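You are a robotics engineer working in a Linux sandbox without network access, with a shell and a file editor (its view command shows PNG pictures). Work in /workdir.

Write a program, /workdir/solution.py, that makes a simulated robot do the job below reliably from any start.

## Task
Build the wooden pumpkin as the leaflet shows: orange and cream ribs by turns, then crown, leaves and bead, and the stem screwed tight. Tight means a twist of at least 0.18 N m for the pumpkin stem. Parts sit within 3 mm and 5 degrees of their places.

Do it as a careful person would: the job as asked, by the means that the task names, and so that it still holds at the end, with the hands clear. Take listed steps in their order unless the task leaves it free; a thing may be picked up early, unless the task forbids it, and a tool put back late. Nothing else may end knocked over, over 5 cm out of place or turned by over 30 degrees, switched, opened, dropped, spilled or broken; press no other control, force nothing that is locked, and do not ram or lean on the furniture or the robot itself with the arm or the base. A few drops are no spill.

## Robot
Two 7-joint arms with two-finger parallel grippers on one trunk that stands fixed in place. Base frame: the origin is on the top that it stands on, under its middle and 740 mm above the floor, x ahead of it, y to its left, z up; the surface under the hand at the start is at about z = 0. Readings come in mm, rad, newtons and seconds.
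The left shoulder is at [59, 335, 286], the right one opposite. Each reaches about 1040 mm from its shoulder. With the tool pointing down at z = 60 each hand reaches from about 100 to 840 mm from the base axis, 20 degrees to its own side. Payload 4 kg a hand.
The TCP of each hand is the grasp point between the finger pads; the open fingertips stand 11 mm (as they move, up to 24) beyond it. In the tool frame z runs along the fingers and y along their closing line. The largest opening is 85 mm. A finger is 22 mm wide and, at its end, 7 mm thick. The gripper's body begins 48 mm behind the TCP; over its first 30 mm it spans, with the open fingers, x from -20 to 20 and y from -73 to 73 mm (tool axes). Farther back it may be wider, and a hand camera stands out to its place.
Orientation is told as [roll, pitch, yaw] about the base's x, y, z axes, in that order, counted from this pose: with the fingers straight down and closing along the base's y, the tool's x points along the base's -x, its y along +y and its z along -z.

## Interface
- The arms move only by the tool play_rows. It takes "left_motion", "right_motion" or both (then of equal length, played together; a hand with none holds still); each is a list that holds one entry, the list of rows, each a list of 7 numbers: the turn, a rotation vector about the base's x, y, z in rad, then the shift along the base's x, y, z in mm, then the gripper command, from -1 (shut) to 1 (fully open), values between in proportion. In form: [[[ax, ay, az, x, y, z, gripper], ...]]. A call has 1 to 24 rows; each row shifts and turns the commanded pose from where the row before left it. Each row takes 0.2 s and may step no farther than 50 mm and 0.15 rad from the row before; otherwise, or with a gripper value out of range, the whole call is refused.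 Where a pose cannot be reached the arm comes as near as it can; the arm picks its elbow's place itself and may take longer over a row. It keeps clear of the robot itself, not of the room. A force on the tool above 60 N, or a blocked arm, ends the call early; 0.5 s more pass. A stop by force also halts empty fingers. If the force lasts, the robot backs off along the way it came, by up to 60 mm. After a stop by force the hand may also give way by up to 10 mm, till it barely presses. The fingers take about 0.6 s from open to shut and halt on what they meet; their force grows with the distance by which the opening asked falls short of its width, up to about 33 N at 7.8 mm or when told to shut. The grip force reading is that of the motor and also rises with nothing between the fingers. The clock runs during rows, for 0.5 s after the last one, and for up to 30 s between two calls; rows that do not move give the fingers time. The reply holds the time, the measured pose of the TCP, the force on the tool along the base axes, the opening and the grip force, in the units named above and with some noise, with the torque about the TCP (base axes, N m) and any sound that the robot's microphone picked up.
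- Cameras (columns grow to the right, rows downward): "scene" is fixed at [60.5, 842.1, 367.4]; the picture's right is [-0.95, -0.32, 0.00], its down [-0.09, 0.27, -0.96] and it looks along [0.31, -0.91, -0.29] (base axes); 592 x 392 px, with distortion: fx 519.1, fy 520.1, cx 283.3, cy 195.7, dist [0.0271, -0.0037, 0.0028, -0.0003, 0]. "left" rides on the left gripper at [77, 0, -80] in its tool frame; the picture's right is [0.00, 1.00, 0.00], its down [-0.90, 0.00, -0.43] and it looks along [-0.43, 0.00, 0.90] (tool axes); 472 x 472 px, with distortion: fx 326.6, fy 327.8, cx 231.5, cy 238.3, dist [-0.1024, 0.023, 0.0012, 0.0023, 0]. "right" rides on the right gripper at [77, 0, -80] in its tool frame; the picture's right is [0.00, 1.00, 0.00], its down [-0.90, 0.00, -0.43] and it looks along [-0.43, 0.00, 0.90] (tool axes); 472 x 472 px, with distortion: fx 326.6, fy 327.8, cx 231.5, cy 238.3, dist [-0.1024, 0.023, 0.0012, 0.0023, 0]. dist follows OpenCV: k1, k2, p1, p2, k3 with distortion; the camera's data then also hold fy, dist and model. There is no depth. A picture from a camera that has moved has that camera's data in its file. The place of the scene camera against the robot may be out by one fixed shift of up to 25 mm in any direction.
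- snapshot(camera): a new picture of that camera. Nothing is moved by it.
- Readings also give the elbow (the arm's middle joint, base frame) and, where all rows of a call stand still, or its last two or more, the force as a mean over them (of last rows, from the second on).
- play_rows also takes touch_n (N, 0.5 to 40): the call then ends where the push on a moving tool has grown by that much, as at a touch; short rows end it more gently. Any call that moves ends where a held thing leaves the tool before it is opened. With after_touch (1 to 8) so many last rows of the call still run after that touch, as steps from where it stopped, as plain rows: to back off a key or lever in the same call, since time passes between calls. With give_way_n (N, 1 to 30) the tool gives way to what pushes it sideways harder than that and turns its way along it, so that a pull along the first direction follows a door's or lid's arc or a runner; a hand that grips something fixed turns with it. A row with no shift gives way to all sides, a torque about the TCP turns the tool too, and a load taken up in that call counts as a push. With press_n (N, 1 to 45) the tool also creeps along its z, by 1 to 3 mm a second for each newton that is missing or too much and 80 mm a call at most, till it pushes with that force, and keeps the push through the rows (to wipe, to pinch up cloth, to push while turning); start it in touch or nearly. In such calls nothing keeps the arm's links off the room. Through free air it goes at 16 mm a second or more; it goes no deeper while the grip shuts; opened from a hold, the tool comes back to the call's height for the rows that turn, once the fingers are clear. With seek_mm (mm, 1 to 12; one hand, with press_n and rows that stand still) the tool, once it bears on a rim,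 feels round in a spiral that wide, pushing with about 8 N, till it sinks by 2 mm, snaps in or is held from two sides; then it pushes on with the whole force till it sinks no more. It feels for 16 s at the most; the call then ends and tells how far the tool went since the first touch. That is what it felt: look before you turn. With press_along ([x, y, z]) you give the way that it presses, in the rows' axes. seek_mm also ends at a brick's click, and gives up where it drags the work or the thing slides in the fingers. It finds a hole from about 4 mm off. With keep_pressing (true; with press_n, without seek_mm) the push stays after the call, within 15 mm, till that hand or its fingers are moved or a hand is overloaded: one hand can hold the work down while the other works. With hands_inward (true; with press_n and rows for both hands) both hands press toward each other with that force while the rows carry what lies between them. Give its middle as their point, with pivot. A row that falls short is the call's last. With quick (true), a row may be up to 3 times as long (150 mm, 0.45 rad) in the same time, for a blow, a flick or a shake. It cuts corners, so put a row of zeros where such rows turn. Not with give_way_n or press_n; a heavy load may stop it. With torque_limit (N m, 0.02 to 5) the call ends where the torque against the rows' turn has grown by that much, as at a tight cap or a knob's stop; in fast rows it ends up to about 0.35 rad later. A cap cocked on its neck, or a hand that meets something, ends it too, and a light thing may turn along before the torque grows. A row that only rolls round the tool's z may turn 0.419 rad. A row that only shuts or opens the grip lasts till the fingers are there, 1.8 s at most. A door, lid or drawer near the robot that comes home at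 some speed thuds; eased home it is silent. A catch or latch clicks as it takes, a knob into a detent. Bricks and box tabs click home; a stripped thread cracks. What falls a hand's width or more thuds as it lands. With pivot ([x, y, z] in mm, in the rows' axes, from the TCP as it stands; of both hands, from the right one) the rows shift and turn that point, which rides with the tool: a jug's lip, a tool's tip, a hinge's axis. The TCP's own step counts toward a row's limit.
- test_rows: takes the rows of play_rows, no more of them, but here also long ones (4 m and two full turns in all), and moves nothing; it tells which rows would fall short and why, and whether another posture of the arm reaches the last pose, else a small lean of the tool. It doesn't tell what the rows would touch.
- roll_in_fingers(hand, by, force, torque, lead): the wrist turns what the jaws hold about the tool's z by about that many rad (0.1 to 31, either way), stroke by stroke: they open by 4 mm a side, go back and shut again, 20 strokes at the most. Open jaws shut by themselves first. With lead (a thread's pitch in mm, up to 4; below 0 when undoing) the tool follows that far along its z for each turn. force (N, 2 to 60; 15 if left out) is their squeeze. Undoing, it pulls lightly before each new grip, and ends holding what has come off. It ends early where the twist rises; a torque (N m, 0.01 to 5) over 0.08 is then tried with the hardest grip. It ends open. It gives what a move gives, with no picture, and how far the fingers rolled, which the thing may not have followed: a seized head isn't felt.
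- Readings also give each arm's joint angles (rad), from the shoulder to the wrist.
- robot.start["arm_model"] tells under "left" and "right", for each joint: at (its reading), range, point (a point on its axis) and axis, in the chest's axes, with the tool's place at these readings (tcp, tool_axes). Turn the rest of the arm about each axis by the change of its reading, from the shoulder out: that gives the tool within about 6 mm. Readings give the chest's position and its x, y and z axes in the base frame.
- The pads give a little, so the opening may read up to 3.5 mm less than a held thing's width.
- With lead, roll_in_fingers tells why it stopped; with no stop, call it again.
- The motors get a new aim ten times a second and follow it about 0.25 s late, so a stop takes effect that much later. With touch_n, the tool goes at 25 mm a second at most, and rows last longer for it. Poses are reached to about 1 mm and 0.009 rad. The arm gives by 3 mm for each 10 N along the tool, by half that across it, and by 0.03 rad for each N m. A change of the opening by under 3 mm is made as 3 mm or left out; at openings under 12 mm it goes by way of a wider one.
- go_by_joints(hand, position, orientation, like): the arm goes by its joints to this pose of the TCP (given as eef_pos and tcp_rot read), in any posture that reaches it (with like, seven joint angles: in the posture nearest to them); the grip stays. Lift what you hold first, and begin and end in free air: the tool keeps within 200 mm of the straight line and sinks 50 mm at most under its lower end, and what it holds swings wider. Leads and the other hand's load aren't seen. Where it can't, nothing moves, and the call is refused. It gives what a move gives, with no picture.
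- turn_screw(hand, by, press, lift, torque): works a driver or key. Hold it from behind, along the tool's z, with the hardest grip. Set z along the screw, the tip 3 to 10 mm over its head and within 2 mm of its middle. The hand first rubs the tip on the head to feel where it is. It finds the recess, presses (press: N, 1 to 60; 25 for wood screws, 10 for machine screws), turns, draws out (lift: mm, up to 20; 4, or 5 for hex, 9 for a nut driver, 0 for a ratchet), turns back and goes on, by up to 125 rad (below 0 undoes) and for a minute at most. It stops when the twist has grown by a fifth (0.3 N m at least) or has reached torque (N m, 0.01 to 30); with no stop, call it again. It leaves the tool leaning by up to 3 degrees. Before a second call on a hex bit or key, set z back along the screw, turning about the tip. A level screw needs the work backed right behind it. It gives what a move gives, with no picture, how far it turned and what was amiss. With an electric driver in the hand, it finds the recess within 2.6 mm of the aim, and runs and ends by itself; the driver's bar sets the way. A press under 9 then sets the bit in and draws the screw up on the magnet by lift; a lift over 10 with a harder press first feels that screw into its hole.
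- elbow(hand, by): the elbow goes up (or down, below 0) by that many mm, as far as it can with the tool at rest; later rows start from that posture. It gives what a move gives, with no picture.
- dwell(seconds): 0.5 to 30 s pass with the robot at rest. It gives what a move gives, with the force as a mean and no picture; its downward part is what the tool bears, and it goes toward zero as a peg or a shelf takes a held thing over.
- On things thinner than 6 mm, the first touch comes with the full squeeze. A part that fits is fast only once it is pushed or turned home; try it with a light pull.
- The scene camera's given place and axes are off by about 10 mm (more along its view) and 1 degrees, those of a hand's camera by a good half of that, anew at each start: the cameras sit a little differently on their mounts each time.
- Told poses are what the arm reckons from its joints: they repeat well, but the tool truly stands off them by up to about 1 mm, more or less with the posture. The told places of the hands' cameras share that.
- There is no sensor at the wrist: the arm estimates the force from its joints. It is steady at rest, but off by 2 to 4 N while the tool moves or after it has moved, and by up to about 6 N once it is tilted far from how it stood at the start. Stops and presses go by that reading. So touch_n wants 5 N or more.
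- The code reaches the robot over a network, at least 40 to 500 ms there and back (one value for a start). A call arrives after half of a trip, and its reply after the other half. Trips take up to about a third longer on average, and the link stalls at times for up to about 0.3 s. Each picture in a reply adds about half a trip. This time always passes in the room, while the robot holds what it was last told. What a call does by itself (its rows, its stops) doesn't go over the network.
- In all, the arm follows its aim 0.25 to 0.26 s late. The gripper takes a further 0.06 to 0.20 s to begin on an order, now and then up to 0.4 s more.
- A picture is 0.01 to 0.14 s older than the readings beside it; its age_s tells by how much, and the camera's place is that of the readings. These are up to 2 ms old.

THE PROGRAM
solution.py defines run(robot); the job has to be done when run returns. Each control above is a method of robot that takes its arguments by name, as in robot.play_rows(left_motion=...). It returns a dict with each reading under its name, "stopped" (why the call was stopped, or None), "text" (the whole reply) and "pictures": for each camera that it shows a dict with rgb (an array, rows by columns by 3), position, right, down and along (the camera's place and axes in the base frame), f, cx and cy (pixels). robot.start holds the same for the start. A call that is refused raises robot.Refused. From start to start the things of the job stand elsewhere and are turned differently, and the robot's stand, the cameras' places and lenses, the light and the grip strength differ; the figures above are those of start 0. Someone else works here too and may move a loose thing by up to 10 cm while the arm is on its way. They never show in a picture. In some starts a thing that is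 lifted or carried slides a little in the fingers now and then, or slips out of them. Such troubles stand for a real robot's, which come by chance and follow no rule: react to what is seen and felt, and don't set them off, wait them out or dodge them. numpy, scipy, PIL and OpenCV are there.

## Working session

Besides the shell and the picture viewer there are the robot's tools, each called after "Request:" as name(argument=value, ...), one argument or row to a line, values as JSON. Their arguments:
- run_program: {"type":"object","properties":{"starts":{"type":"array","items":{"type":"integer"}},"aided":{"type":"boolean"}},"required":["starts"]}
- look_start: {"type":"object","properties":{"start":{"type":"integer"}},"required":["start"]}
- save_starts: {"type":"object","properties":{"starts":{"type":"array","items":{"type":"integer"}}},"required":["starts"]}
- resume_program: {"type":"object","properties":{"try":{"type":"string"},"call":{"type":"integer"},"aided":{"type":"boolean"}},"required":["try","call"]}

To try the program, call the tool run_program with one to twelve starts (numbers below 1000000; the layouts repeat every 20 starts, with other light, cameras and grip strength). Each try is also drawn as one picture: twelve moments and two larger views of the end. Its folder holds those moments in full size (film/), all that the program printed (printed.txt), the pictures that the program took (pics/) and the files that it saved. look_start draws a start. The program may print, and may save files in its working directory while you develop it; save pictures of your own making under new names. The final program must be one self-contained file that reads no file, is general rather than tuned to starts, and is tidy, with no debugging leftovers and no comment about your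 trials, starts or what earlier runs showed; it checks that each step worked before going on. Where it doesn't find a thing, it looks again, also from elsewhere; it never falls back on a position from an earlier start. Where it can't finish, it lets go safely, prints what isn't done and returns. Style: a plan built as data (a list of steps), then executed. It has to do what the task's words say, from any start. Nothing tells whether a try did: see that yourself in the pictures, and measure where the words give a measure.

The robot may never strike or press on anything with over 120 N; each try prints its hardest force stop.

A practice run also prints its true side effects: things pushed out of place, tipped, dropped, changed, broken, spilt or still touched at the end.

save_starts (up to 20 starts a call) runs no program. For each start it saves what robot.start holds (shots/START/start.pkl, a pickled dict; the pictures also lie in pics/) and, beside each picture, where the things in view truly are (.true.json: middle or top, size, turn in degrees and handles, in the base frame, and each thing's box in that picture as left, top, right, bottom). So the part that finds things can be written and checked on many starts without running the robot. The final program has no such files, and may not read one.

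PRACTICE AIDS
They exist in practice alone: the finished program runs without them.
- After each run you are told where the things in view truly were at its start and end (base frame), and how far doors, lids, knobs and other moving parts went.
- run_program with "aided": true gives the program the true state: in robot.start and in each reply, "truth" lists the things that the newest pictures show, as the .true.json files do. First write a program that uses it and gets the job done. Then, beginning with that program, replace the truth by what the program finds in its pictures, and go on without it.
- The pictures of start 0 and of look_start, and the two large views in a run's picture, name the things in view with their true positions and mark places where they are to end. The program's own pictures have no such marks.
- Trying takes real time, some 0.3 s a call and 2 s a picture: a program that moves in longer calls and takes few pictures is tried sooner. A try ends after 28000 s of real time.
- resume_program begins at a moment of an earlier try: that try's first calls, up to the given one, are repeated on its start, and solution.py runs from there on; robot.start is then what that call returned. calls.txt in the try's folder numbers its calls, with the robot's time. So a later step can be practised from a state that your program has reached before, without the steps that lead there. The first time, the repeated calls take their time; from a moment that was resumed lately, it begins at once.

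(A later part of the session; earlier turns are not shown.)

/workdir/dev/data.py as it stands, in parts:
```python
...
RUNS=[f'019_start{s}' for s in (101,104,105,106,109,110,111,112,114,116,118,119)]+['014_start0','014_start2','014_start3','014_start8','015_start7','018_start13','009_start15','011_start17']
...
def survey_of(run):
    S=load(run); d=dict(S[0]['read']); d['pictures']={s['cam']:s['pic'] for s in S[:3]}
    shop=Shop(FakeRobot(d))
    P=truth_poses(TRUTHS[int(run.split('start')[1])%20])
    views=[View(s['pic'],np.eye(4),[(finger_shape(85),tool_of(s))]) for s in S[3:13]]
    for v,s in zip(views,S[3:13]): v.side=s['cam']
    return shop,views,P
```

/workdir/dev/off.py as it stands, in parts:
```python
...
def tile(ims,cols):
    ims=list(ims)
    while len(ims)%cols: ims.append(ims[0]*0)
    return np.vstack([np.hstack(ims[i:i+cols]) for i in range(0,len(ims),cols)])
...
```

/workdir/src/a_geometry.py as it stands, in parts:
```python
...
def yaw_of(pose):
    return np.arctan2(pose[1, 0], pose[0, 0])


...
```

```bash
cd /workdir; cat src/h_moving.py src/i_watching.py src/j_handling.py
```

```text
# ------------------------------------------------------------------ the shop, and moving about in it

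class Shop:
    """The robot, the kit and what is known of where everything is."""

    def __init__(self, robot):
        self.robot = robot
        self.hands = [Hand(robot, side) for side in ("left", "right")]
        self.working = self.hands[0]
        things = [Thing("base", BASE, "walnut", rod_grasps()), Thing("leaflet", LEAFLET, "paper"),
                  Thing("crown", CROWN, "walnut", disc_grasps(66)), Thing("bead", BEAD, "cream", disc_grasps(28)),
                  Thing("large leaf", LARGE_LEAF, "green", leaf_grasps(LARGE_LEAF)),
                  Thing("small leaf", SMALL_LEAF, "yellow", leaf_grasps(SMALL_LEAF)),
                  Thing("stem", STEM, "bark", stem_grasps(), [STEM_LYING, np.eye(4)])]
        for colour in ("orange", "cream"):
            things.append(rack := Thing(f"{colour} rack", RACK, colour))
            for number, seat in enumerate(RACK_SEATS, 1):
                things.append(rib := Thing(f"{colour} rib {number}", RIB, colour, rib_grasps(), RIB_LYING))
                rib.put(seat, rack)
        self.things = {thing.name: thing for thing in things}
        self.base = self.things["base"]
        self.room = Room([hand.arm for hand in self.hands], things)

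    def other(self, hand):
        return self.hands[hand is self.hands[0]]

    def around(self, hand, without=(), posture=None):
        """What a hand must keep clear of. The other arm rests, unless it holds something or has a posture given."""
        other = self.other(hand)
        if posture is None:
            posture = other.posture if other.load and other.load not in without else other.rest
        (tool,), (links,) = other.arm.links(posture[None])
        shapes = self.room.placed(without) + [(hand_shape(round(other.width)), tool)]
        if other.load and other.load not in without:
            shapes.append((other.load.shape, tool @ other.load.place))
        return Around(shapes, links)


def choose_rests(shop):
    """Gives each arm a folded posture, as far to its own side as the wall allows."""
    for hand in shop.hands:
        outward, around = np.sign(hand.arm.shoulder[1]), Around([], np.full((len(LINK_RADII), 3), 1e4))
        poses = np.array([flat(*hand.arm.shoulder[:2], outward * radians(heading)) @ flat(270, 0, outward * np.pi / 2, 430)
                          @ DOWN for heading in (60, 45, 30, 15, 0, -15, -30)])
        postures = hand.arm.inverse(poses)[0]
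        room = shop.room.clearance(hand.arm, postures, 85, around)
        hand.rest = postures[np.argmax(room > min(room.max() - 5, 35))]


def carried_points(hand):
    """Points in the tool's frame that stand for the load, as it is and after sliding a little."""
    if hand.load is None:
        return np.array([[0, side * hand.width / 2, 42.0] for side in (-1, 0, 1)])
    points = carry(hand.load.place, hand.load.shape.points)
    return np.vstack([points, points[::3] + [0, 0, 10]])


def go(shop, hand, goal):
    """Takes the hand by a clear way to a posture, with the other arm where it is."""
    around, load = shop.around(hand, posture=shop.other(hand).posture), carried_points(hand)
    clearance = partial(shop.room.clearance, hand.arm, width=hand.width, around=around, load=load)
    for tries_left in (3, 2, 1, 0):
        if apart(hand.pose, hand.arm.forward(goal[None])[0][0]) < 5:
            return
        ways = (free_way(hand.arm, hand.posture, goal, clearance, margin) for margin in (20, 11, 5))
        way = next((way for way in ways if way is not None), None)
        if way is None or not tries_left:
            raise Failed(f"the {hand.side} hand has no clear way")
        if stopped := hand.follow(way):
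            raise Failed(stopped)


def rest(shop, hand):
    go(shop, hand, hand.rest)
    if hand.twisted:
        with suppress(shop.robot.Refused):
            hand.swing_to(hand.aim)


def travel(shop, hand, pose):
    """Takes the hand to a pose. The other arm first gets out of the way, unless it holds something."""
    if shop.other(hand).load is None:
        rest(shop, shop.other(hand))
        shop.working = hand
    if hand.twisted and hand.load is None:
        rest(shop, hand)
    go(shop, hand, hand.arm.inverse(pose[None])[0][0])


def room_along(shop, hand, corners, width, around, load=NO_POINTS):
    """The clearance of a hand that goes straight through these poses; below zero if it can't."""
    joints, slack = hand.arm.inverse(pose_line(corners, 15.0))
    if slack.min() < 0 or np.abs(np.diff(joints, axis=0)).max(initial=0) > 0.6:
        return -1.0
    return shop.room.clearance(hand.arm, joints, width, around, load).min()


def effort(hand, poses):
    """How awkward each of these poses is for the hand, infinite if it is out of reach; and the postures."""
    joints, slack = hand.arm.inverse(poses)
    stretch = norm(poses[:, :2, 3] - hand.arm.shoulder[:2], axis=1)
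    lowest = carry(poses, [(102, 0, -85), (-57, 0, -86), (0, 0, -200)])[..., 2].min(1)
    return np.where((slack > 0.02) & (lowest > 9), 4 * np.maximum(0.3 - slack, 0) + (np.maximum(stretch - 400, 0) / 200) ** 2, np.inf), joints


VIEW_LEANS = np.array([(forward, aside) for _ in range(18) for forward in (-40, -20, 0, 20, 40) for aside in (-20, 0, 20)])
VIEW_TURNS = np.array([turn(z=radians(20 * (k // 15))) @ turn(radians(aside), radians(forward)) @ DOWN
                       for k, (forward, aside) in enumerate(VIEW_LEANS)])


def leaning(lean=(0, 0), unlike=()):
    """The wish for a view with the tool leaning about so, and from another side than in the given views."""
    def cost(cameras):
        likeness = [np.exp(-(norm(cameras[:, :3, :3] - view.told[:3, :3], axis=(1, 2)) / 1.2) ** 2) for view in unlike]
        return norm(VIEW_LEANS - lean, axis=1) / 15 + 2.5 * sum(likeness)
    return cost


def look_at(shop, point, distance, wish=leaning(), hands=None, without=()):
    """Takes a picture of a point from a clear place, with a free hand."""
    options = []
    for hand in hands or [hand for hand in shop.hands if hand.load is None]:
        cameras, poses = VIEW_TURNS @ hand.camera, VIEW_TURNS.copy()
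        eyes = point - distance * cameras[:, :3, :3] @ unit(np.array([0, -0.15, 1]))
        poses[:, :3, 3] = eyes - cameras[:, :3, 3]
        costs, joints = effort(hand, poses)
        costs += wish(cameras) + 0.5 * joint_way(joints, hand.posture) + (hand is not shop.working)
        options += [(costs[k], hand, poses[k], eyes[k]) for k in np.nonzero(np.isfinite(costs))[0]]
    spots, best = point + np.array([(0, 0, 8), (25, 0, 8), (-25, 0, 8), (0, 25, 8), (0, -25, 8)]), None
    for cost, hand, pose, eye in sorted(options, key=lambda option: option[0]):
        if best and cost > best[0]:
            break
        screens = shop.room.placed(without) + shop.room.fixed
        cost += 6 * np.any([shape.hides(place, spots, eye, 2.0) for shape, place in screens], 0).mean()
        if not best or cost < best[0]:
            if room_along(shop, hand, [pose], hand.width, shop.around(hand), carried_points(hand)) > 15:
                best = cost, hand, pose
    if best is None:
        raise Failed("no hand can look there")
    travel(shop, best[1], best[2])
    return best[1].look()


# ------------------------------------------------------------------ measuring where things are

def family(shop, thing):
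    return [thing, *shop.room.on(thing)]


def in_the_way(shop, thing):
    """Everything else that may hide a thing."""
    held = [(hand.load.shape, hand.load.pose) for hand in shop.hands if hand.load not in (None, thing)]
    held += [(finger_shape(round(hand.width)), hand.pose) for hand in shop.hands if hand.load is thing]
    return shop.room.placed(family(shop, thing)) + shop.room.fixed + held


def nearby_poses(pose, middle, reach, swing):
    """Poses on the bench within reach of this one and turned by up to swing; the middle one is the pose itself."""
    centre = carry(pose, middle)
    steps = np.linspace(-reach, reach, 2 * int(reach / 1.5) + 1)
    turns = np.array([shift(*centre) @ turn(z=angle) @ shift(*-centre) @ pose
                      for angle in np.linspace(-swing, swing, 2 * int(swing / 0.045) + 1)])
    return (np.array([shift(x, y) for x in steps for y in steps])[:, None] @ turns).reshape(-1, 4, 4)


def fit_on_bench(shop, thing, view, spread, reach=0.0, swing=0.0):
    """Fits a thing that rests on the bench to a picture, first searching that far round its last known pose."""
    shape, others, pose = shop.room.whole(thing), in_the_way(shop, thing), thing.pose
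    if shape is not thing.shape or thing is shop.base:
        pose = flat(*pose[:2, 3], yaw_of(pose))
    if reach:
        pose = best_pose(view, shape, nearby_poses(pose, shape.middle, reach, swing), others)
    return fit_pose([view], shape, pose, spread, others)


def seen(fit):
    return fit.share > 0.5 and fit.count >= 25


def calibrate(shop, hand):
    """Finds how the hand's camera sits on its mount, from pictures of the base from several sides."""
    base, views, poses = shop.base, [], []
    hand.grip(85)
    for lean, distance in [((0, 0), 290), ((-20, 0), 250), ((0, 20), 240), ((20, 0), 250), ((0, -20), 290), ((-20, 0), 240)]:
        view = look_at(shop, carry(base.pose, (0, 0, 60)), distance, leaning(lean, views), [hand], family(shop, base))
        fit = fit_on_bench(shop, base, view, (8, 8, 8, 0.02, 0.02, 0.1), 20, SLOT_ANGLE / 2)
        if not seen(fit):
            raise Failed("the base is not where it was")
        views.append(view)
        poses.append(fit.pose @ turn(z=SLOT_ANGLE * round(wrap(yaw_of(base.pose) - yaw_of(fit.pose)) / SLOT_ANGLE)))
        base.put(flat(*poses[-1][:2, 3], yaw_of(poses[-1])))
    shape, others = shop.room.whole(base), in_the_way(shop, base)
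    matches = [match_edges(view, shape, pose, others, 0) for view, pose in zip(views, poses)]

    def errors(guess):
        pose, mounting = base.pose @ flat(*guess[:3]), nudge(guess[3:])
        return np.concatenate([found.weight * misfit(view, pose, found, view.told @ mounting)
                               for view, found in zip(views, matches)] + [guess[3:] / [10, 10, 10, 0.02, 0.02, 0.02]])

    guess = np.zeros(9)
    for tolerance in (5.0, 0.6):
        result = least_squares(errors, guess, loss="soft_l1", f_scale=tolerance, x_scale="jac")
        guess = result.x
    if np.quantile(np.abs(result.fun), 0.8) > 1.0:
        raise Failed("the pictures of the base do not agree")
    base.put(base.pose @ flat(*guess[:3]))
    hand.mounting, hand.calibrated = nudge(guess[3:]), True


def measure(shop, thing, view):
    """Takes the pose of a thing on the bench from a close picture."""
    if thing.shape in (BASE, RACK):
        fit = fit_on_bench(shop, thing, view, (3, 3, 1, 0.003, 0.003, 0.05))
    elif thing.shape in (CROWN, BEAD):
        fit = fit_on_bench(shop, thing, view, (3, 3, 0, 0, 0, 0), 8)
    else:
        fit = fit_on_bench(shop, thing, view, (3, 3, 0, 0, 0, 0.1), 8, 0.15)
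    log("   measure", thing.name, round(fit.share, 2), fit.count, (inv(thing.pose) @ fit.pose)[:3, 3], 1000 * turn_between(thing.pose, fit.pose))
    if not seen(fit):
        raise Lost(thing)
    thing.put(fit.pose)


def fit_in_hand(shop, hand, view, spread, search=False):
    """Fits the hand's load to a picture; the search covers the ways in which it can slide between the pads."""
    thing, pads = hand.load, hand.pose @ shift(z=fingertip(hand.width) - 8)
    pose, others = thing.pose, in_the_way(shop, thing)
    if search:
        slides = itertools.product(np.linspace(-12, 12, 17), np.linspace(-12, 12, 17), np.linspace(-0.24, 0.24, 17))
        poses = pads @ np.array([shift(x, 0, z) @ turn(y=angle) for x, z, angle in slides]) @ inv(pads) @ pose
        pose = best_pose(view, thing.shape, poses, others)
    fit = fit_pose([view], thing.shape, pose, spread, others, pads)
    change = inv(pads) @ fit.pose @ inv(thing.pose) @ pads
    log("   hold", thing.name, round(fit.share, 2), fit.count, change[:3, 3], 1000 * turn_between(np.eye(4), change), "width", hand.width, true_offset(shop, hand, fit.pose))
    return fit


def edge_on(hand):
    """Whether the hand holds a rib by its faces, so that its own camera sees only the rib's edge."""
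    return hand.load.shape is RIB and abs(hand.load.place[1, 1]) > 0.9


def check_hold(shop, hand, view):
    """Corrects the load's pose in the fingers from the hand's own picture. Tells whether that was enough."""
    thing = hand.load
    if edge_on(hand):
        fit = fit_in_hand(shop, hand, view, (2, 1, 2, 0.003, 0, 0.003))
        slid = carry(fit.pose, thing.shape.middle) - thing.middle
        if not seen(fit) or norm(slid) > 3.2:
            return False
        place = inv(hand.pose) @ shift(z=-slid[2]) @ fit.pose
    else:
        fit = fit_in_hand(shop, hand, view, (2, 1, 1, 0.015, 0.04, 0.05))
        if fit.share < 0.75:
            searched = fit_in_hand(shop, hand, view, (3, 1, 3, 0.015, 0.1, 0.1), True)
            fit = max(fit, searched, key=lambda either: either.share)
        if not seen(fit):
            return False
        place = inv(hand.pose) @ fit.pose
    thing.put(place, hand)
    return True


def look_from_side(shop, hand):
    """Measures the load's pose in the fingers with the other hand's camera."""
    thing, other = hand.load, shop.other(hand)
    view = look_at(shop, thing.middle, 230, lambda cameras: 8 - 8 * np.abs(cameras[:, :3, 2] @ hand.pose[:3, 1]), [other])
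    hand.wait()
    fit = fit_in_hand(shop, hand, view, (3, 0.7, 3, 0, 0.1, 0), True)
    if not seen(fit):
        raise Failed(f"the {thing.name} is not to be seen in the fingers")
    place = inv(hand.pose) @ fit.pose
    place[1, 3] = thing.place[1, 3]
    thing.put(place, hand)
    rest(shop, other)


# ------------------------------------------------------------------ choosing how to bring a part to its place

class Spot:
    """A place for a part: on the bench (support None), on a thing, or in the air for the taker's move."""

    def __init__(self, place, support=None, cost=0.0, taker=None):
        self.place, self.support, self.cost, self.taker = place, support, cost, taker
        self.pose = place if support is None else support.pose @ place


Move = namedtuple("Move", "hand grasp goal cost")
STAND_OFF = shift(z=-85)


def way_out(thing, pose, support, tool):
    """The tool's poses as it draws a part from its place out into free air."""
    if support is None:
        return [tool, shift(z=12) @ tool, shift(z=12) @ tool @ shift(z=-40)]
    if thing.shape is RIB:
        return [tool, shift(z=14) @ tool, shift(*pose[:3, :3] @ [20, 0, 44]) @ tool]
    return [tool, shift(z=max(ROD_TOP - pose[2, 3], 0) + 30) @ tool]


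def room_at(shop, hand, thing, grasp, spot):
    """The clearance for taking a part from this spot, or for leaving it there."""
    around, load = shop.around(hand, family(shop, thing)), carry(inv(grasp.pose), thing.shape.points)
    on_rod = spot.support is shop.base and thing.shape is not RIB
    tool = shift(z=12 * on_rod) @ spot.pose @ grasp.pose
    if spot.taker:
        return room_to_hand_over(shop, hand, thing, tool, load, spot)
    room = room_along(shop, hand, [tool, tool @ STAND_OFF], grasp.opening, around)
    if room > 0:
        way = way_out(thing, spot.pose, spot.support, tool)
        room = min(room, room_along(shop, hand, way, grasp.width, around),
                   room_along(shop, hand, way[-1:], grasp.width, around, load))
    return room


def room_to_hand_over(shop, giver, thing, tool, load, spot):
    taker, grasp = spot.taker.hand, spot.taker.grasp
    other_tool, postures = spot.pose @ grasp.pose, giver.arm.inverse(np.array([tool, tool @ STAND_OFF]))[0]
    around = shop.around(taker, [thing], postures[0])
    room = room_along(shop, taker, [other_tool, other_tool @ STAND_OFF], grasp.opening, around)
    if room > 0:
        around = shop.around(giver, [thing], taker.arm.inverse(other_tool[None])[0][0])
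        room = min(room, room_along(shop, giver, [tool, tool @ STAND_OFF], 42, around),
                   room_along(shop, giver, [tool], 42, shop.around(giver, [thing]), load))
    return room


def choose_move(shop, thing, start, goals, holds, onward=bool):
    """The easiest move from a spot (None: the part is in the hand) to any goal from which onward finds a way."""
    options, places = [], np.array([goal.pose for goal in goals]).reshape(-1, 1, 4, 4)
    for hand, grasps in holds:
        grasps = [grasp for grasp in grasps if grasp.fits or not any(goal.support is shop.base for goal in goals)]
        tools = np.array([grasp.pose for grasp in grasps]).reshape(-1, 4, 4)
        costs, joints = np.array([grasp.cost + 0.7 * (hand is not shop.working) for grasp in grasps]), hand.posture[None]
        if start and grasps:
            efforts, joints = effort(hand, start.pose @ tools)
            costs += efforts + 0.3 * effort(hand, start.pose @ tools @ STAND_OFF)[0]
        usable = np.nonzero(np.isfinite(costs))[0]
        if len(usable) and goals:
            efforts, there = effort(hand, (places @ tools[usable]).reshape(-1, 4, 4))
            total = (efforts.reshape(len(goals), -1) + costs[usable] + np.array([[goal.cost] for goal in goals])
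                     + 0.2 * joint_way(there.reshape(len(goals), -1, 7), joints[usable] if start else joints))
            options += [(total[k, n], hand, grasps[usable[n]], goals[k]) for k, n in np.argwhere(np.isfinite(total))]
    room_to_take, checks, best = {}, 0, None
    for cost, hand, grasp, goal in sorted(options, key=lambda option: option[0]):
        if best and cost >= best.cost - 0.3 or checks > (60 if best else 600):
            break
        if (hand, id(grasp)) not in room_to_take:
            room_to_take[hand, id(grasp)] = room_at(shop, hand, thing, grasp, start) if start else 7
        room = room_to_take[hand, id(grasp)]
        if room > 1 and (not best or cost + max(7 - room, 0) < best.cost) and onward(goal):
            room, checks = min(room, room_at(shop, hand, thing, grasp, goal)), checks + 1
            if room > 1 and (not best or cost + max(7 - room, 0) < best.cost):
                best = Move(hand, grasp, goal, cost + max(7 - room, 0))
    return best


def free_stops(shop, thing):
    """Spots on the bench with room around them, between the things that stand on it."""
    standing = [other.middle for other in shop.things.values() if other.support is None and other.place is not None]
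    hull = cv2.convexHull(np.float32([point[:2] for point in standing + [hand.arm.shoulder for hand in shop.hands]]))
    points = np.array([(x, y, 5.0) for x in range(-100, 700, 50) for y in range(-600, 601, 50)
                       if cv2.pointPolygonTest(hull, (x, y), False) > 0])
    obstacles = shop.room.placed([thing]) + shop.room.fixed
    room = shop.room.distance(points, obstacles, 200) - norm(thing.shape.high - thing.shape.middle)
    costs = np.maximum(130 - room, 0) / 30 + norm(points[:, :2] - (380, 0), axis=1) / 200
    return [Spot(flat(*points[k, :2], radians(yaw)) @ resting, cost=costs[k])
            for k in np.argsort(costs)[:25] if room[k] > 25 for yaw in range(0, 360, 30) for resting in thing.restings]


def meetings(thing, taker):
    """Spots in the air in front of the robot, for passing a part to the hand that makes this move."""
    poses = np.array([flat(x, y, radians(yaw), 330) @ turn(x=radians(tilt)) @ turn(y=radians(lean)) @ shift(*-thing.shape.middle)
                      for x, y in ((380, 0), (380, 130), (380, -130), (280, 0)) for yaw in range(0, 360, 30)
                      for tilt in (-50, -35, 35, 50) for lean in (0, -25, 25)])
    costs = effort(taker.hand, poses @ taker.grasp.pose)[0] + effort(taker.hand, poses @ taker.grasp.pose @ STAND_OFF)[0]
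    return [Spot(pose, cost=cost, taker=taker) for pose, cost in zip(poses, costs) if np.isfinite(cost)]


def holds_of(shop, thing, start):
    if start is None:
        return [(thing.support, [thing.support.grasp._replace(pose=inv(thing.place))])]
    return [(hand, thing.grasps) for hand in shop.hands]


def last_move(shop, thing, start, goals):
    """A move that takes a part to one of its goals; a rib that is taken by its edges goes by way of the other hand."""
    holds = holds_of(shop, thing, start)
    move = choose_move(shop, thing, start, goals, holds)
    if move or thing.shape is not RIB or start and start.support:
        return move
    moves = []
    for giver, grasps in holds:
        if taker := choose_move(shop, thing, None, goals, [(shop.other(giver), thing.grasps)]):
            by_edges = [grasp for grasp in grasps if not grasp.fits]
            moves.append(choose_move(shop, thing, start, meetings(thing, taker), [(giver, by_edges)]))
    return min(filter(None, moves), key=lambda either: either.cost, default=None)


def next_move(shop, thing, goals):
    """The next move toward a part's goals: straight there if it can be, else by one or two stops on the bench."""
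    stops = free_stops(shop, thing)

    @lru_cache(maxsize=None)
    def first_move(start, stops_left):
        if not stops_left:
            return last_move(shop, thing, start, goals)
        return choose_move(shop, thing, start, stops, holds_of(shop, thing, start),
                           lambda stop: first_move(stop, stops_left - 1))

    here = None if thing.support in shop.hands else Spot(thing.place, thing.support)
    if move := first_move(here, 0) or first_move(here, 1) or first_move(here, 2):
        return move
    raise Failed(f"no hand has a way to move the {thing.name}")
```

```bash
cd /workdir; cat src/k_fitting.py dev/spy.py dev/stub.py dev/w1.py dev/data.py dev/off.py dev/build.sh dev/state.py dev/v1.py
```

```text
# ------------------------------------------------------------------ taking, passing and fitting parts

def take(shop, thing, move):
    """Takes a part from the bench, its rack or the other hand."""
    hand, grasp, support = move.hand, move.grasp, thing.support
    giver = support if support in shop.hands else None
    hand.grip(grasp.opening)
    travel(shop, hand, thing.pose @ grasp.pose @ STAND_OFF)
    if not giver:
        measure(shop, support or thing, hand.look())
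    tool = thing.pose @ grasp.pose
    hand.glide(tool @ shift(z=-32))
    if hand.move(tool, step=5, touch_n=9) and apart(hand.pose, tool) > 4:
        raise Lost(thing)
    hand.grip(0)
    log("   gripped", hand.width, grasp.width, hand.force)
    if abs(hand.width - grasp.width) > 0.2 * grasp.width + 2:
        hand.grip(grasp.opening)
        raise Lost(thing)
    pose, place = thing.pose, inv(hand.pose) @ thing.pose
    closing = turn(*np.cross(place[:3, :3] @ grasp.pose[:3, 1], (0, 1, 0)))
    place = shift(y=-(closing @ place @ grasp.pose)[1, 3]) @ closing @ place
    thing.put(place, hand)
    hand.load, hand.grasp = thing, grasp
    if giver:
        let_go(shop, giver)
    else:
        way = way_out(thing, pose, support, hand.aim)
        hand.glide(way[1], step=5)
        hand.glide(way[-1])


def let_go(shop, hand):
    hand.grip(min(hand.width + 10, 85))
    hand.load = None
    hand.glide(hand.aim @ STAND_OFF)


def know_hold(shop, hand, view):
    if not check_hold(shop, hand, view):
        look_from_side(shop, hand)
        check_hold(shop, hand, hand.look())


def pass_on(shop, thing, move):
    travel(shop, move.hand, move.goal.pose @ inv(thing.place))
    know_hold(shop, move.hand, move.hand.look())
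    take(shop, thing, move.goal.taker)


def set_down(shop, thing, move):
    hand, pose = move.hand, move.goal.pose
    travel(shop, hand, way_out(thing, pose, None, pose @ inv(thing.place))[-1])
    know_hold(shop, hand, hand.look())
    hand.glide(shift(z=8) @ pose @ inv(thing.place), step=10)
    hand.move(shift(z=-10) @ hand.aim, step=2, touch_n=6)
    thing.put(pose)
    let_go(shop, hand)
    measure(shop, thing, hand.look())


def steer(hand, tip, goal):
    """Brings a point of the load over a goal. The joints stick, so it goes by what they read."""
    for _ in range(3):
        error = (goal - carry(hand.load.pose, tip))[:2]
        if norm(error) < 0.35:
            break
        hand.glide(shift(*error * (0.9 if norm(error) > 1 else 0.7)) @ hand.aim)


def sink(hand, seat, height, force=7):
    """Lowers the load toward a height over its seat till it is held up. Tells how high it is then."""
    stopped = hand.move(shift(z=height - (inv(seat) @ hand.load.pose)[2, 3]) @ hand.aim, step=2, touch_n=force)
    log("      sink to", round(height, 1), carry(inv(seat) @ hand.load.pose, RIB_TABS).ravel() - RIB_TABS.ravel() if hand.load.shape is RIB else (inv(seat) @ hand.load.pose)[:3, 3], hand.force, bool(stopped))
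    return (inv(seat) @ hand.load.pose)[2, 3]


def sight_seat(shop, hand, place):
    """Measures the pumpkin and the load in one picture. Gives the load's seat, or None if the load has slid."""
    view = hand.look()
    measure(shop, shop.base, view)
    return shop.base.pose @ place if check_hold(shop, hand, view) else None


def enter(shop, hand, place, offset):
    """One try at lowering the load into its place, aiming beside it by the offset. Tells whether it went in."""
    thing = hand.load
    tip, entry = (RIB_TABS.mean(0), TAB_LENGTH) if thing.shape is RIB else (np.zeros(3), ROD_TOP - place[2, 3])
    if hand.move(shift(z=entry + 12) @ shop.base.pose @ place @ inv(thing.place), step=5, touch_n=8):
        return False
    seat = sight_seat(shop, hand, place)
    if seat is None or hand.move(seat @ shift(*offset, entry + 3) @ inv(thing.place), step=3, touch_n=7):
        return False
    steer(hand, tip, carry(seat @ shift(*offset), tip))
    if thing.shape is STEM:
        return sink(hand, seat, -2) < entry - 2
    if thing.shape is not RIB and sink(hand, seat, entry - 10) > entry - 6:
        return False
    end = 8 if thing.shape is CROWN else -2.5
    if sink(hand, seat, end, 7 if thing.shape is RIB else 12) > end + 5:
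        return False
    seat = sight_seat(shop, hand, place)
    return seat is not None and norm((carry(inv(seat) @ thing.pose, tip) - tip)[:2]) < 2.5


# Each try: the offset to aim at, and whether the other hand first looks at the load from the side.
TRIES = [((0, 0), False), ((0, 0), True), ((-1.2, 0), False), ((1.2, 0), False), ((0, 1.2), True), ((0, -1.2), False),
         ((-1.2, 1.2), True), ((1.2, -1.2), False), ((1.2, 1.2), False), ((-1.2, -1.2), True), ((-2.4, 0), False), ((2.4, 0), False)]


def fit_part(shop, thing, move):
    """Brings the held part to its place on the pumpkin and leaves it there."""
    hand, place = move.hand, move.goal.place

    def way_in():
        seat = shop.base.pose @ place
        return way_out(thing, seat, shop.base, seat @ inv(thing.place))

    travel(shop, hand, way_in()[-1])
    slid = sight_seat(shop, hand, place) is None
    for offset, look_first in TRIES:
        if slid or look_first and thing.shape is RIB:
            look_from_side(shop, hand)
        if enter(shop, hand, place, offset):
            break
        hand.glide(shift(z=14) @ hand.aim, way_in()[-1], step=7)
        slid = sight_seat(shop, hand, place) is None
    else:
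        raise Failed(f"the {thing.name} does not go in")
    if thing.shape is STEM:
        screw_tight(shop, hand)
    thing.put(place, shop.base)
    let_go(shop, hand)
    view = hand.look()
    measure(shop, shop.base, view)
    fit = fit_pose([view], thing.shape, thing.pose, (1, 1, 3, 0.03, 0.03, 0.03), in_the_way(shop, thing))
    log("   seated", round(fit.share, 2), fit.count, carry(inv(thing.pose) @ fit.pose, thing.shape.middle) - thing.shape.middle, 1000 * turn_between(np.eye(4), inv(thing.pose) @ fit.pose), true_offset(shop, None, thing.pose, thing))


def screw_tight(shop, hand):
    checkpoint(shop, "stem on rod")
    for _ in range(2):
        hand.note(shop.robot.roll_in_fingers(hand=hand.side, by=31, force=20, torque=0.25, lead=1.25))
        log(hand.reply["text"])
    hand.aim = hand.pose


def bring(shop, thing, places):
    """Brings a part to one of its places on the pumpkin, by as many moves as it takes."""
    while thing.support is not shop.base:
        move = next_move(shop, thing, [Spot(place, shop.base) for place in places])
        log(thing.name, move.hand.side, "cost", round(move.cost, 2), "to", "hand" if move.goal.taker else "base" if move.goal.support else move.goal.place[:3, 3], "call", shop.robot.n, "t", shop.robot.last["time"], "cpu", round(time.process_time()))
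        if move.hand.load is None:
            take(shop, thing, move)
        (pass_on if move.goal.taker else fit_part if move.goal.support else set_down)(shop, thing, move)
        checkpoint(shop, thing.name)


# ---- dev only
import pickle, time
np.set_printoptions(precision=2, suppress=True, linewidth=200)
class Spy:
    def __init__(s, robot):
        s._r = robot; s.start = robot.start; s.Refused = robot.Refused; s.shots = []; s.calls = []; s.states = {}; s.n = 0; s.truth = robot.start.get('truth'); s.last = robot.start
        s.shots += [dict(cam=c, pic=p, truth=s.truth, n=0, read={k: v for k, v in robot.start.items() if k != 'pictures'}) for c, p in robot.start.get('pictures', {}).items()]
    def __getattr__(s, name):
        def call(**k):
            r = getattr(s._r, name)(**k); s.n += 1
            if name == 'snapshot':
                s.truth = r.get('truth')
                s.shots.append(dict(cam=k['camera'], pic=r['pictures'][k['camera']], truth=s.truth, n=s.n, read={k: v for k, v in s.last.items() if k not in ('pictures', 'arm_model')}))
            elif name != 'test_rows':
                s.last = r; s.calls.append((s.n, name, k, {a: b for a, b in r.items() if a not in ('pictures', 'text')}))
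                if r.get('stopped') and 'as much as was asked' not in r['stopped']: log(f'   [{s.n}] {name} STOPPED:', r['stopped'][:300])
                if 'sound' in r['text'] or 'heard' in r['text']: log(f'   [{s.n}] SOUND', [l for l in r['text'].split('\n') if 'sound' in l or 'heard' in l])
            return r
        return call
    def save(s):
        pickle.dump(s.calls, open('calls.pkl', 'wb'))
        pickle.dump(s.shots, open('shots.pkl', 'wb'))

def dev_state(shop):
    L = lambda a: None if a is None else np.asarray(a).tolist()
    return dict(things={n: (L(t.place), None if t.support is None else getattr(t.support, 'name', None) or t.support.side) for n, t in shop.things.items()},
                hands={h.side: (L(h.aim), h.opening, L(h.mounting), h.calibrated, L(h.rest), L(h.camera), h.load and h.load.name, h.grasp and [L(h.grasp.pose), *h.grasp[1:]]) for h in shop.hands},
                wall=L(shop.room.wall), working=shop.working.side, start={k: shop.robot.start[k] for k in ('arm_model', 'chest position')},
                extra={k: L(v) for k, v in vars(shop).items() if k in ('top',)})
def checkpoint(shop, name=''):
    shop.robot.states[shop.robot.n] = dev_state(shop); pickle.dump(shop.robot.states, open('states.pkl', 'wb'))
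    log('checkpoint', shop.robot.n, name, 't', shop.robot.last.get('time'))
def log(*a):
    with open('log.txt', 'a') as f: print(*a, file=f)
def resumed_shop(robot, n, st):
    robot.n = n; r = robot.start = dict(robot.start); r.update(st['start']); r.update(robot._r.dwell(seconds=0.5)); robot.n += 1; r.update(st['start'])
    r['pictures'] = {s: dict(rgb=np.zeros((4, 4, 3)), right=[1, 0, 0], down=[0, 1, 0], along=[0, 0, 1], position=[0, 0, 0], f=1, cx=0, cy=0) for s in ('left', 'right')}
    shop = Shop(robot); A = lambda a: None if a is None else np.array(a)
    by = {**shop.things, **{h.side: h for h in shop.hands}, None: None}
    for n, (p, s) in st['things'].items(): shop.things[n].put(A(p), by[s])
    for h in shop.hands:
        a, h.opening, m, h.calibrated, r, c, l, g = st['hands'][h.side]; h.grasp = g and Grasp(A(g[0]), *g[1:]); h.aim, h.mounting, h.rest, h.camera, h.load = A(a), A(m), A(r), A(c), by[l]
    shop.room.wall = A(st['wall']); shop.working = by[st['working']]
    for k, v in st.get('extra', {}).items(): setattr(shop, k, A(v))
    return shop


# ---- dev only: coarse poses from the truth
def truth_poses(T):
    out = {}
    for col in ('orange', 'cream'):
        r = [t for t in T if t['name'] == col + ' rib' and t['foot_top_z'][0] == 5 and t['tilt'] == 0]
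        if len(r) == 5: out[col + ' rack'] = flat(*np.mean([t['centre'][:2] for t in r], 0), radians(r[0]['yaw'])) @ shift(-58)
    for t in T:
        P = flat(*t['centre'][:2], radians(t['yaw'])); n = t['name']
        if n == 'pumpkin base': out['base'] = P
        if n == 'crown disc': out['crown'] = P
        if n == 'wooden bead': out['bead'] = P
        if n == 'large leaf': out['large leaf'] = P @ shift(-26.5)
        if n == 'small leaf': out['small leaf'] = P @ shift(-18.5)
        if n == 'leaflet': out['leaflet'] = P @ turn(z=np.pi / 2) @ shift(-96.5)
        if n == 'pumpkin stem': out['stem'] = P @ turn(z=-np.pi / 2) @ shift(z=13) @ turn(y=radians(94)) @ shift(z=-22.5)
    return out

def first_look(shop):
    views = []
    for hand in shop.hands:
        outward = np.sign(hand.arm.shoulder[1])
        hand.move(shift(z=50) @ hand.aim, step=30)
        post = flat(320, outward * 270, outward * radians(30), 430) @ DOWN
        hand.swing_to(post)
    for hand in shop.hands:
        outward = np.sign(hand.arm.shoulder[1])
        for yaw in range(20, 360, 70):
            pose = flat(350, outward * 170, outward * radians(yaw), 440) @ turn(y=radians(-8)) @ DOWN
            hand.follow([hand.posture, hand.arm.inverse(pose[None])[0][0]])
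            views.append(hand.look())
        hand.follow([hand.posture, hand.arm.inverse((flat(320, outward * 270, outward * np.pi, 430) @ DOWN)[None])[0][0]])
    return views

def truth_survey(shop):
    first_look(shop)
    th = {}
    for s in shop.robot.shots:
        for t in s['truth']: th[(t['name'], tuple(np.round(np.array(t['centre'][:2]) / 1)))] = t
    P = truth_poses(list(th.values()))
    for n, p in P.items(): shop.things[n].put(p)
    u = P['orange rack'][:3, 1]; mid = (P['orange rack'][:3, 3] + P['cream rack'][:3, 3]) / 2
    shop.room.wall = np.append(u, u @ mid + 470)
    print('not found', [n for n, t in shop.things.items() if t.place is None])
    choose_rests(shop)


TRUE_NAMES = {'crown': 'crown disc', 'bead': 'wooden bead', 'stem': 'pumpkin stem', 'base': 'pumpkin base'}
def true_offset(shop, hand, pose, thing=None):
    thing = thing or hand.load
    middle = carry(pose, thing.shape.middle)
    tr = min([t for t in shop.robot.truth if t['name'] == TRUE_NAMES.get(thing.name, thing.name.rstrip(' 12345'))], key=lambda t: norm(t['centre'] - middle), default=None)
    if tr is None: return 'TRUE ?'
    R = np.eye(3) if hand is None else hand.pose[:3, :3].T
    return f"TRUE {R @ (tr['centre'] - middle)} tilt {tr['tilt']} (mine {np.degrees(np.arccos(min(1, pose[2, 2]))):.1f}) yaw {tr['yaw']} (mine {np.degrees(yaw_of(pose)):.1f})"


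def free_slots(shop, colour):
    taken = {round(yaw_of(t.place) / SLOT_ANGLE) % 10: t.colour for t in shop.room.on(shop.base) if t.shape is RIB}
    return [turn(z=k * SLOT_ANGLE) for k in range(10) if k not in taken and all((c == colour) == ((k - j) % 2 == 0) for j, c in taken.items())]


def work(shop, skip=()):
    T = shop.things
    steps = [(f'{c} rib {n}', lambda c=c: free_slots(shop, c)) for c in ('orange', 'cream') for n in range(1, 6)]
    first = lambda: next((t.place for t in shop.room.on(shop.base) if t.colour == 'orange'), np.eye(4))
    steps += [('crown', lambda: [flat(0, 0, radians(a), 134) for a in range(0, 360, 15)]),
              ('large leaf', lambda: [first() @ flat(0, 0, radians(200 + 72 * k), 146) for k in range(5)]),
              ('small leaf', lambda: [T['large leaf'].place @ flat(0, 0, radians(130), 8)]),
              ('bead', lambda: [flat(0, 0, radians(a), 162) for a in range(0, 360, 15)]),
              ('stem', lambda: [flat(0, 0, radians(a), 176) for a in range(0, 360, 15)])]
    for name, places in steps:
        if name in skip: continue
        bring(shop, T[name], places())


def run(robot):
    robot = Spy(robot)
    try:
        if 'STATE' in globals():
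            shop = resumed_shop(robot, STATE_N, STATE)
        else:
            shop = Shop(robot)
            truth_survey(shop)
            if shop.things['leaflet'].pose is None:
                u = shop.room.wall[:3]; mid = (shop.things['orange rack'].pose[:3, 3] + shop.things['cream rack'].pose[:3, 3]) / 2
                shop.things['leaflet'].put(flat(*(mid + 190 * u)[:2], np.arctan2(u[1], u[0])))
            for hand in shop.hands[::-1]:
                calibrate(shop, hand)
                log('   mounting', hand.mounting[:3, 3])
            checkpoint(shop, 'calibrated')
        work(shop)
    except Failed as e:
        print('FAILED', e, robot.n); log('FAILED', e, robot.n)
        robot.dwell(seconds=3)
    finally:
        robot.save()
exec(open('/workdir/dev/off.py').read())
RUNS=[f'019_start{s}' for s in (101,104,105,106,109,110,111,112,114,116,118,119)]+['014_start0','014_start2','014_start3','014_start8','015_start7','018_start13','009_start15','011_start17']
TRUTHS=pickle.load(open('/workdir/dev/truths.pkl','rb'))
class FakeRobot:
    Refused=KeyError; n=0; last={'time':0}
    def __init__(s,d): s.start=d
def survey_of(run):
    S=load(run); d=dict(S[0]['read']); d['pictures']={s['cam']:s['pic'] for s in S[:3]}
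    shop=Shop(FakeRobot(d))
    P=truth_poses(TRUTHS[int(run.split('start')[1])%20])
    views=[View(s['pic'],np.eye(4),[(finger_shape(85),tool_of(s))]) for s in S[3:13]]
    for v,s in zip(views,S[3:13]): v.side=s['cam']
    return shop,views,P
import glob,pickle,sys,time,json
for f in sorted(glob.glob('/workdir/src/*.py')): exec(compile(open(f).read(),f,'exec'))
exec(open('/workdir/dev/stub.py').read())
np.set_printoptions(precision=2, suppress=True, linewidth=200)
def load(run): return pickle.load(open(f'/workdir/runs/{run}/shots.pkl','rb'))
def tool_of(s):
    r=s['read']; P=shift(*r[s['cam']+'_eef_pos']); P[:3,:3]=Rotation.from_euler('xyz',r[s['cam']+'_tcp_rot']).as_matrix()@DOWN[:3,:3]; return P
def mount(t,deg): return nudge(np.r_[t,radians(deg)])
def crop(view,point,half=50,scale=4,draw=()):
    c=view.pixels(np.array([point],float))[0]; x0,y0=c-half
    M=np.array([[scale,0,-x0*scale],[0,scale,-y0*scale]])
    im=cv2.warpAffine(view.rgb[...,::-1].astype(np.uint8),M,(2*half*scale,)*2,flags=cv2.INTER_CUBIC)
    for shape,pose,*o in draw:
        p,_,_=visible_edges(view,shape,pose,o[0] if o else [])
        for u in (view.pixels(carry(pose,p))-(x0,y0))*scale: cv2.circle(im,tuple(np.round(u).astype(int)),1,(255,255,0),-1)
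    return im
def tile(ims,cols):
    ims=list(ims)
    while len(ims)%cols: ims.append(ims[0]*0)
    return np.vstack([np.hstack(ims[i:i+cols]) for i in range(0,len(ims),cols)])
M0={'left':mount([1.38,2.16,8.42],[-.22,.47,-.01]),'right':mount([-3.48,.47,6.52],[.42,-.06,-.37])}
def named(run): return {s['name']:View(s['pic'],M0.get(s['cam'],np.eye(4))) for s in load(run)}
def ortho(v,P,xr,yr,z,res,gain=1.5,step=10,outline=None):
    X,Y=np.meshgrid(np.arange(*xr,res),np.arange(yr[1],yr[0],-res)); im=v.sample(v.rgb,v.pixels(carry(P,np.stack([X,Y,0*X+z],-1))))
    im=np.ascontiguousarray(np.clip(im[...,::-1]*gain,0,255).astype(np.uint8))
    for a in range(int(np.ceil(xr[0]/step))*step,int(xr[1]),step):
        x=int(round((a-xr[0])/res)); im[:,x]=im[:,x]*.75+50; cv2.putText(im,str(a),(x+1,10),0,.35,(255,255,255))
    for b in range(int(np.floor(yr[0]/step))*step+step,int(yr[1]),step):
        y=int(round((yr[1]-b)/res)); im[y]=im[y]*.75+50; cv2.putText(im,str(b),(1,y-1),0,.35,(255,255,255))
    if outline is not None: cv2.polylines(im,[np.round(np.c_[outline[:,0]-xr[0],yr[1]-outline[:,1]]/res).astype(np.int32)],True,(255,255,0),1)
    return im
cd /workdir; cat src/*.py "$@" > solution.py
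import pickle,sys,numpy as np
def plain(o):
    if isinstance(o,dict): return {k:plain(v) for k,v in o.items()}
    if isinstance(o,(list,tuple)): return [plain(v) for v in o]
    if isinstance(o,(np.ndarray,np.generic)): return o.tolist()
    return o
st=pickle.load(open(f'/workdir/runs/{sys.argv[1]}/states.pkl','rb'))[int(sys.argv[2])]
open('/workdir/dev/_state.py','w').write(f'\nSTATE_N={sys.argv[2]}\nSTATE={plain(st)!r}\n')
exec(open('dev/off.py').read())
run=sys.argv[1]; S=load(run); ns=[int(a) for a in sys.argv[2:]]
if not ns: print([(s['n'],s['cam'][0]) for s in S])
else:
    ims=[s['pic']['rgb'][...,::-1].copy() for s in S if s['n'] in ns]
    cv2.imwrite('/tmp/a.png',cv2.resize(tile(ims,min(3,len(ims))),None,fx=1.2,fy=1.2,interpolation=cv2.INTER_CUBIC))
```

```bash
cd /workdir; cat dev/c1.py; cat > dev/n1.py <<'E'
exec(open('dev/data.py').read())
run=RUNS[int(sys.argv[1])]
shop,views,P=survey_of(run)
ims=[v.rgb[...,::-1].astype(np.uint8) for v in views]
sc=shop.robot.start['pictures']
cv2.imwrite('/tmp/a.png',cv2.resize(tile(ims,5),None,fx=0.8,fy=0.8,interpolation=cv2.INTER_AREA))
print(run,{k:(p[:2,3].round(),round(np.degrees(yaw_of(p)))) for k,p in P.items()})
E
export OMP_NUM_THREADS=1; timeout 100 python dev/n1.py 0
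```

```text
exec(open('dev/data.py').read())
rng=np.random.default_rng(0)
stats={}
for run in RUNS:
    shop,views,P=survey_of(run)
    for n,p in P.items(): shop.things[n].put(p)
    placed=shop.room.placed()+shop.room.fixed
    grid=np.array([(x,y,0.) for x in range(150,450,15) for y in range(-250,250,15)])
    for side in('left','right'):
        V=[v for v in views if v.side==side]
        px=np.vstack([v.sample(v.smooth,v.pixels(grid)[None])[0][v.shows(v.pixels(grid))] for v in V]); L=np.log(px+4); ref=np.median(L-L[:,1:2],0)
        print(run,side,ref[[0,2]],end=' bright ')
        for v in V:
            L=np.log(v.smooth+4); C=L-L[...,1:2]-ref; m=norm(C,axis=-1)<0.06; g=np.median(L[...,1][m]); print(int(np.exp(g)),end=' ')
            F=np.dstack([C[...,0],C[...,2],L[...,1]-g])
            stats.setdefault('table',[]).append(F[m][::200])
            for n,t in shop.things.items():
                if t.pose is None: continue
                q=rng.uniform(t.shape.low,t.shape.high,(3000,3)); q=carry(t.pose,q); q=q[t.shape.distance(t.pose,q)<(-2.5 if t.shape is RIB else -3.5)][:100]
                if not len(q): continue
                u=v.pixels(q); ok=v.shows(u,3)&(norm(q-v.pose[:3,3],axis=1)<750)
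                for s,p in placed+v.hiding:
                    if s is t.shape and np.allclose(p,t.pose): continue
                    if ok.any(): ok[ok]=~s.hides(p,q[ok],v.pose[:3,3],6)
                if ok.any(): stats.setdefault(n.rstrip(' 12345').replace('orange rack','rack').replace('cream rack','rack'),[]).append(v.sample(F,u[ok][None])[0])
        print()
for n,a in stats.items():
    b=np.array([np.median(x,0) for x in a if len(x)>5]); a=np.vstack(a)
    print(f'{n:12s}',len(a),'view medians q5/50/95',np.quantile(b,[.05,.5,.95],axis=0).T.ravel(),' pixels q20/80',np.quantile(a,[.2,.8],axis=0).T.ravel())
pickle.dump(stats,open('/tmp/stats.pkl','wb'))
im=np.full((700,1400,3),255,np.uint8); cols=[(0,0,0),(255,0,0),(0,160,0),(0,0,255),(200,200,0),(200,0,200),(0,200,200),(128,128,128),(0,100,255),(120,0,0),(0,60,120)]
for k,(n,a) in enumerate(stats.items()):
    a=np.vstack(a); a=a[rng.permutation(len(a))[:900]]
    for r,b,l in a: cv2.circle(im,(int(150+350*r),int(150-350*b)),1,cols[k],-1); cv2.circle(im,(int(850+350*r),int(300-200*l)),1,cols[k],-1)
    cv2.putText(im,n,(10,400+22*k),0,.6,cols[k],2)
cv2.imwrite('/tmp/a.png',im)
019_start101 {'orange rack': (array([300., 340.]), -90), 'cream rack': (array([ 300., -241.]), 90), 'base': (array([180.,  53.]), -30), 'large leaf': (array([364., 567.]), 121), 'small leaf': (array([ 232., -399.]), -179), 'bead': (array([ 241., -295.]), -46), 'stem': (array([ 379., -456.]), 139), 'leaflet': (array([522.,  53.]), -13), 'crown': (array([102., 429.]), 179)}
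```

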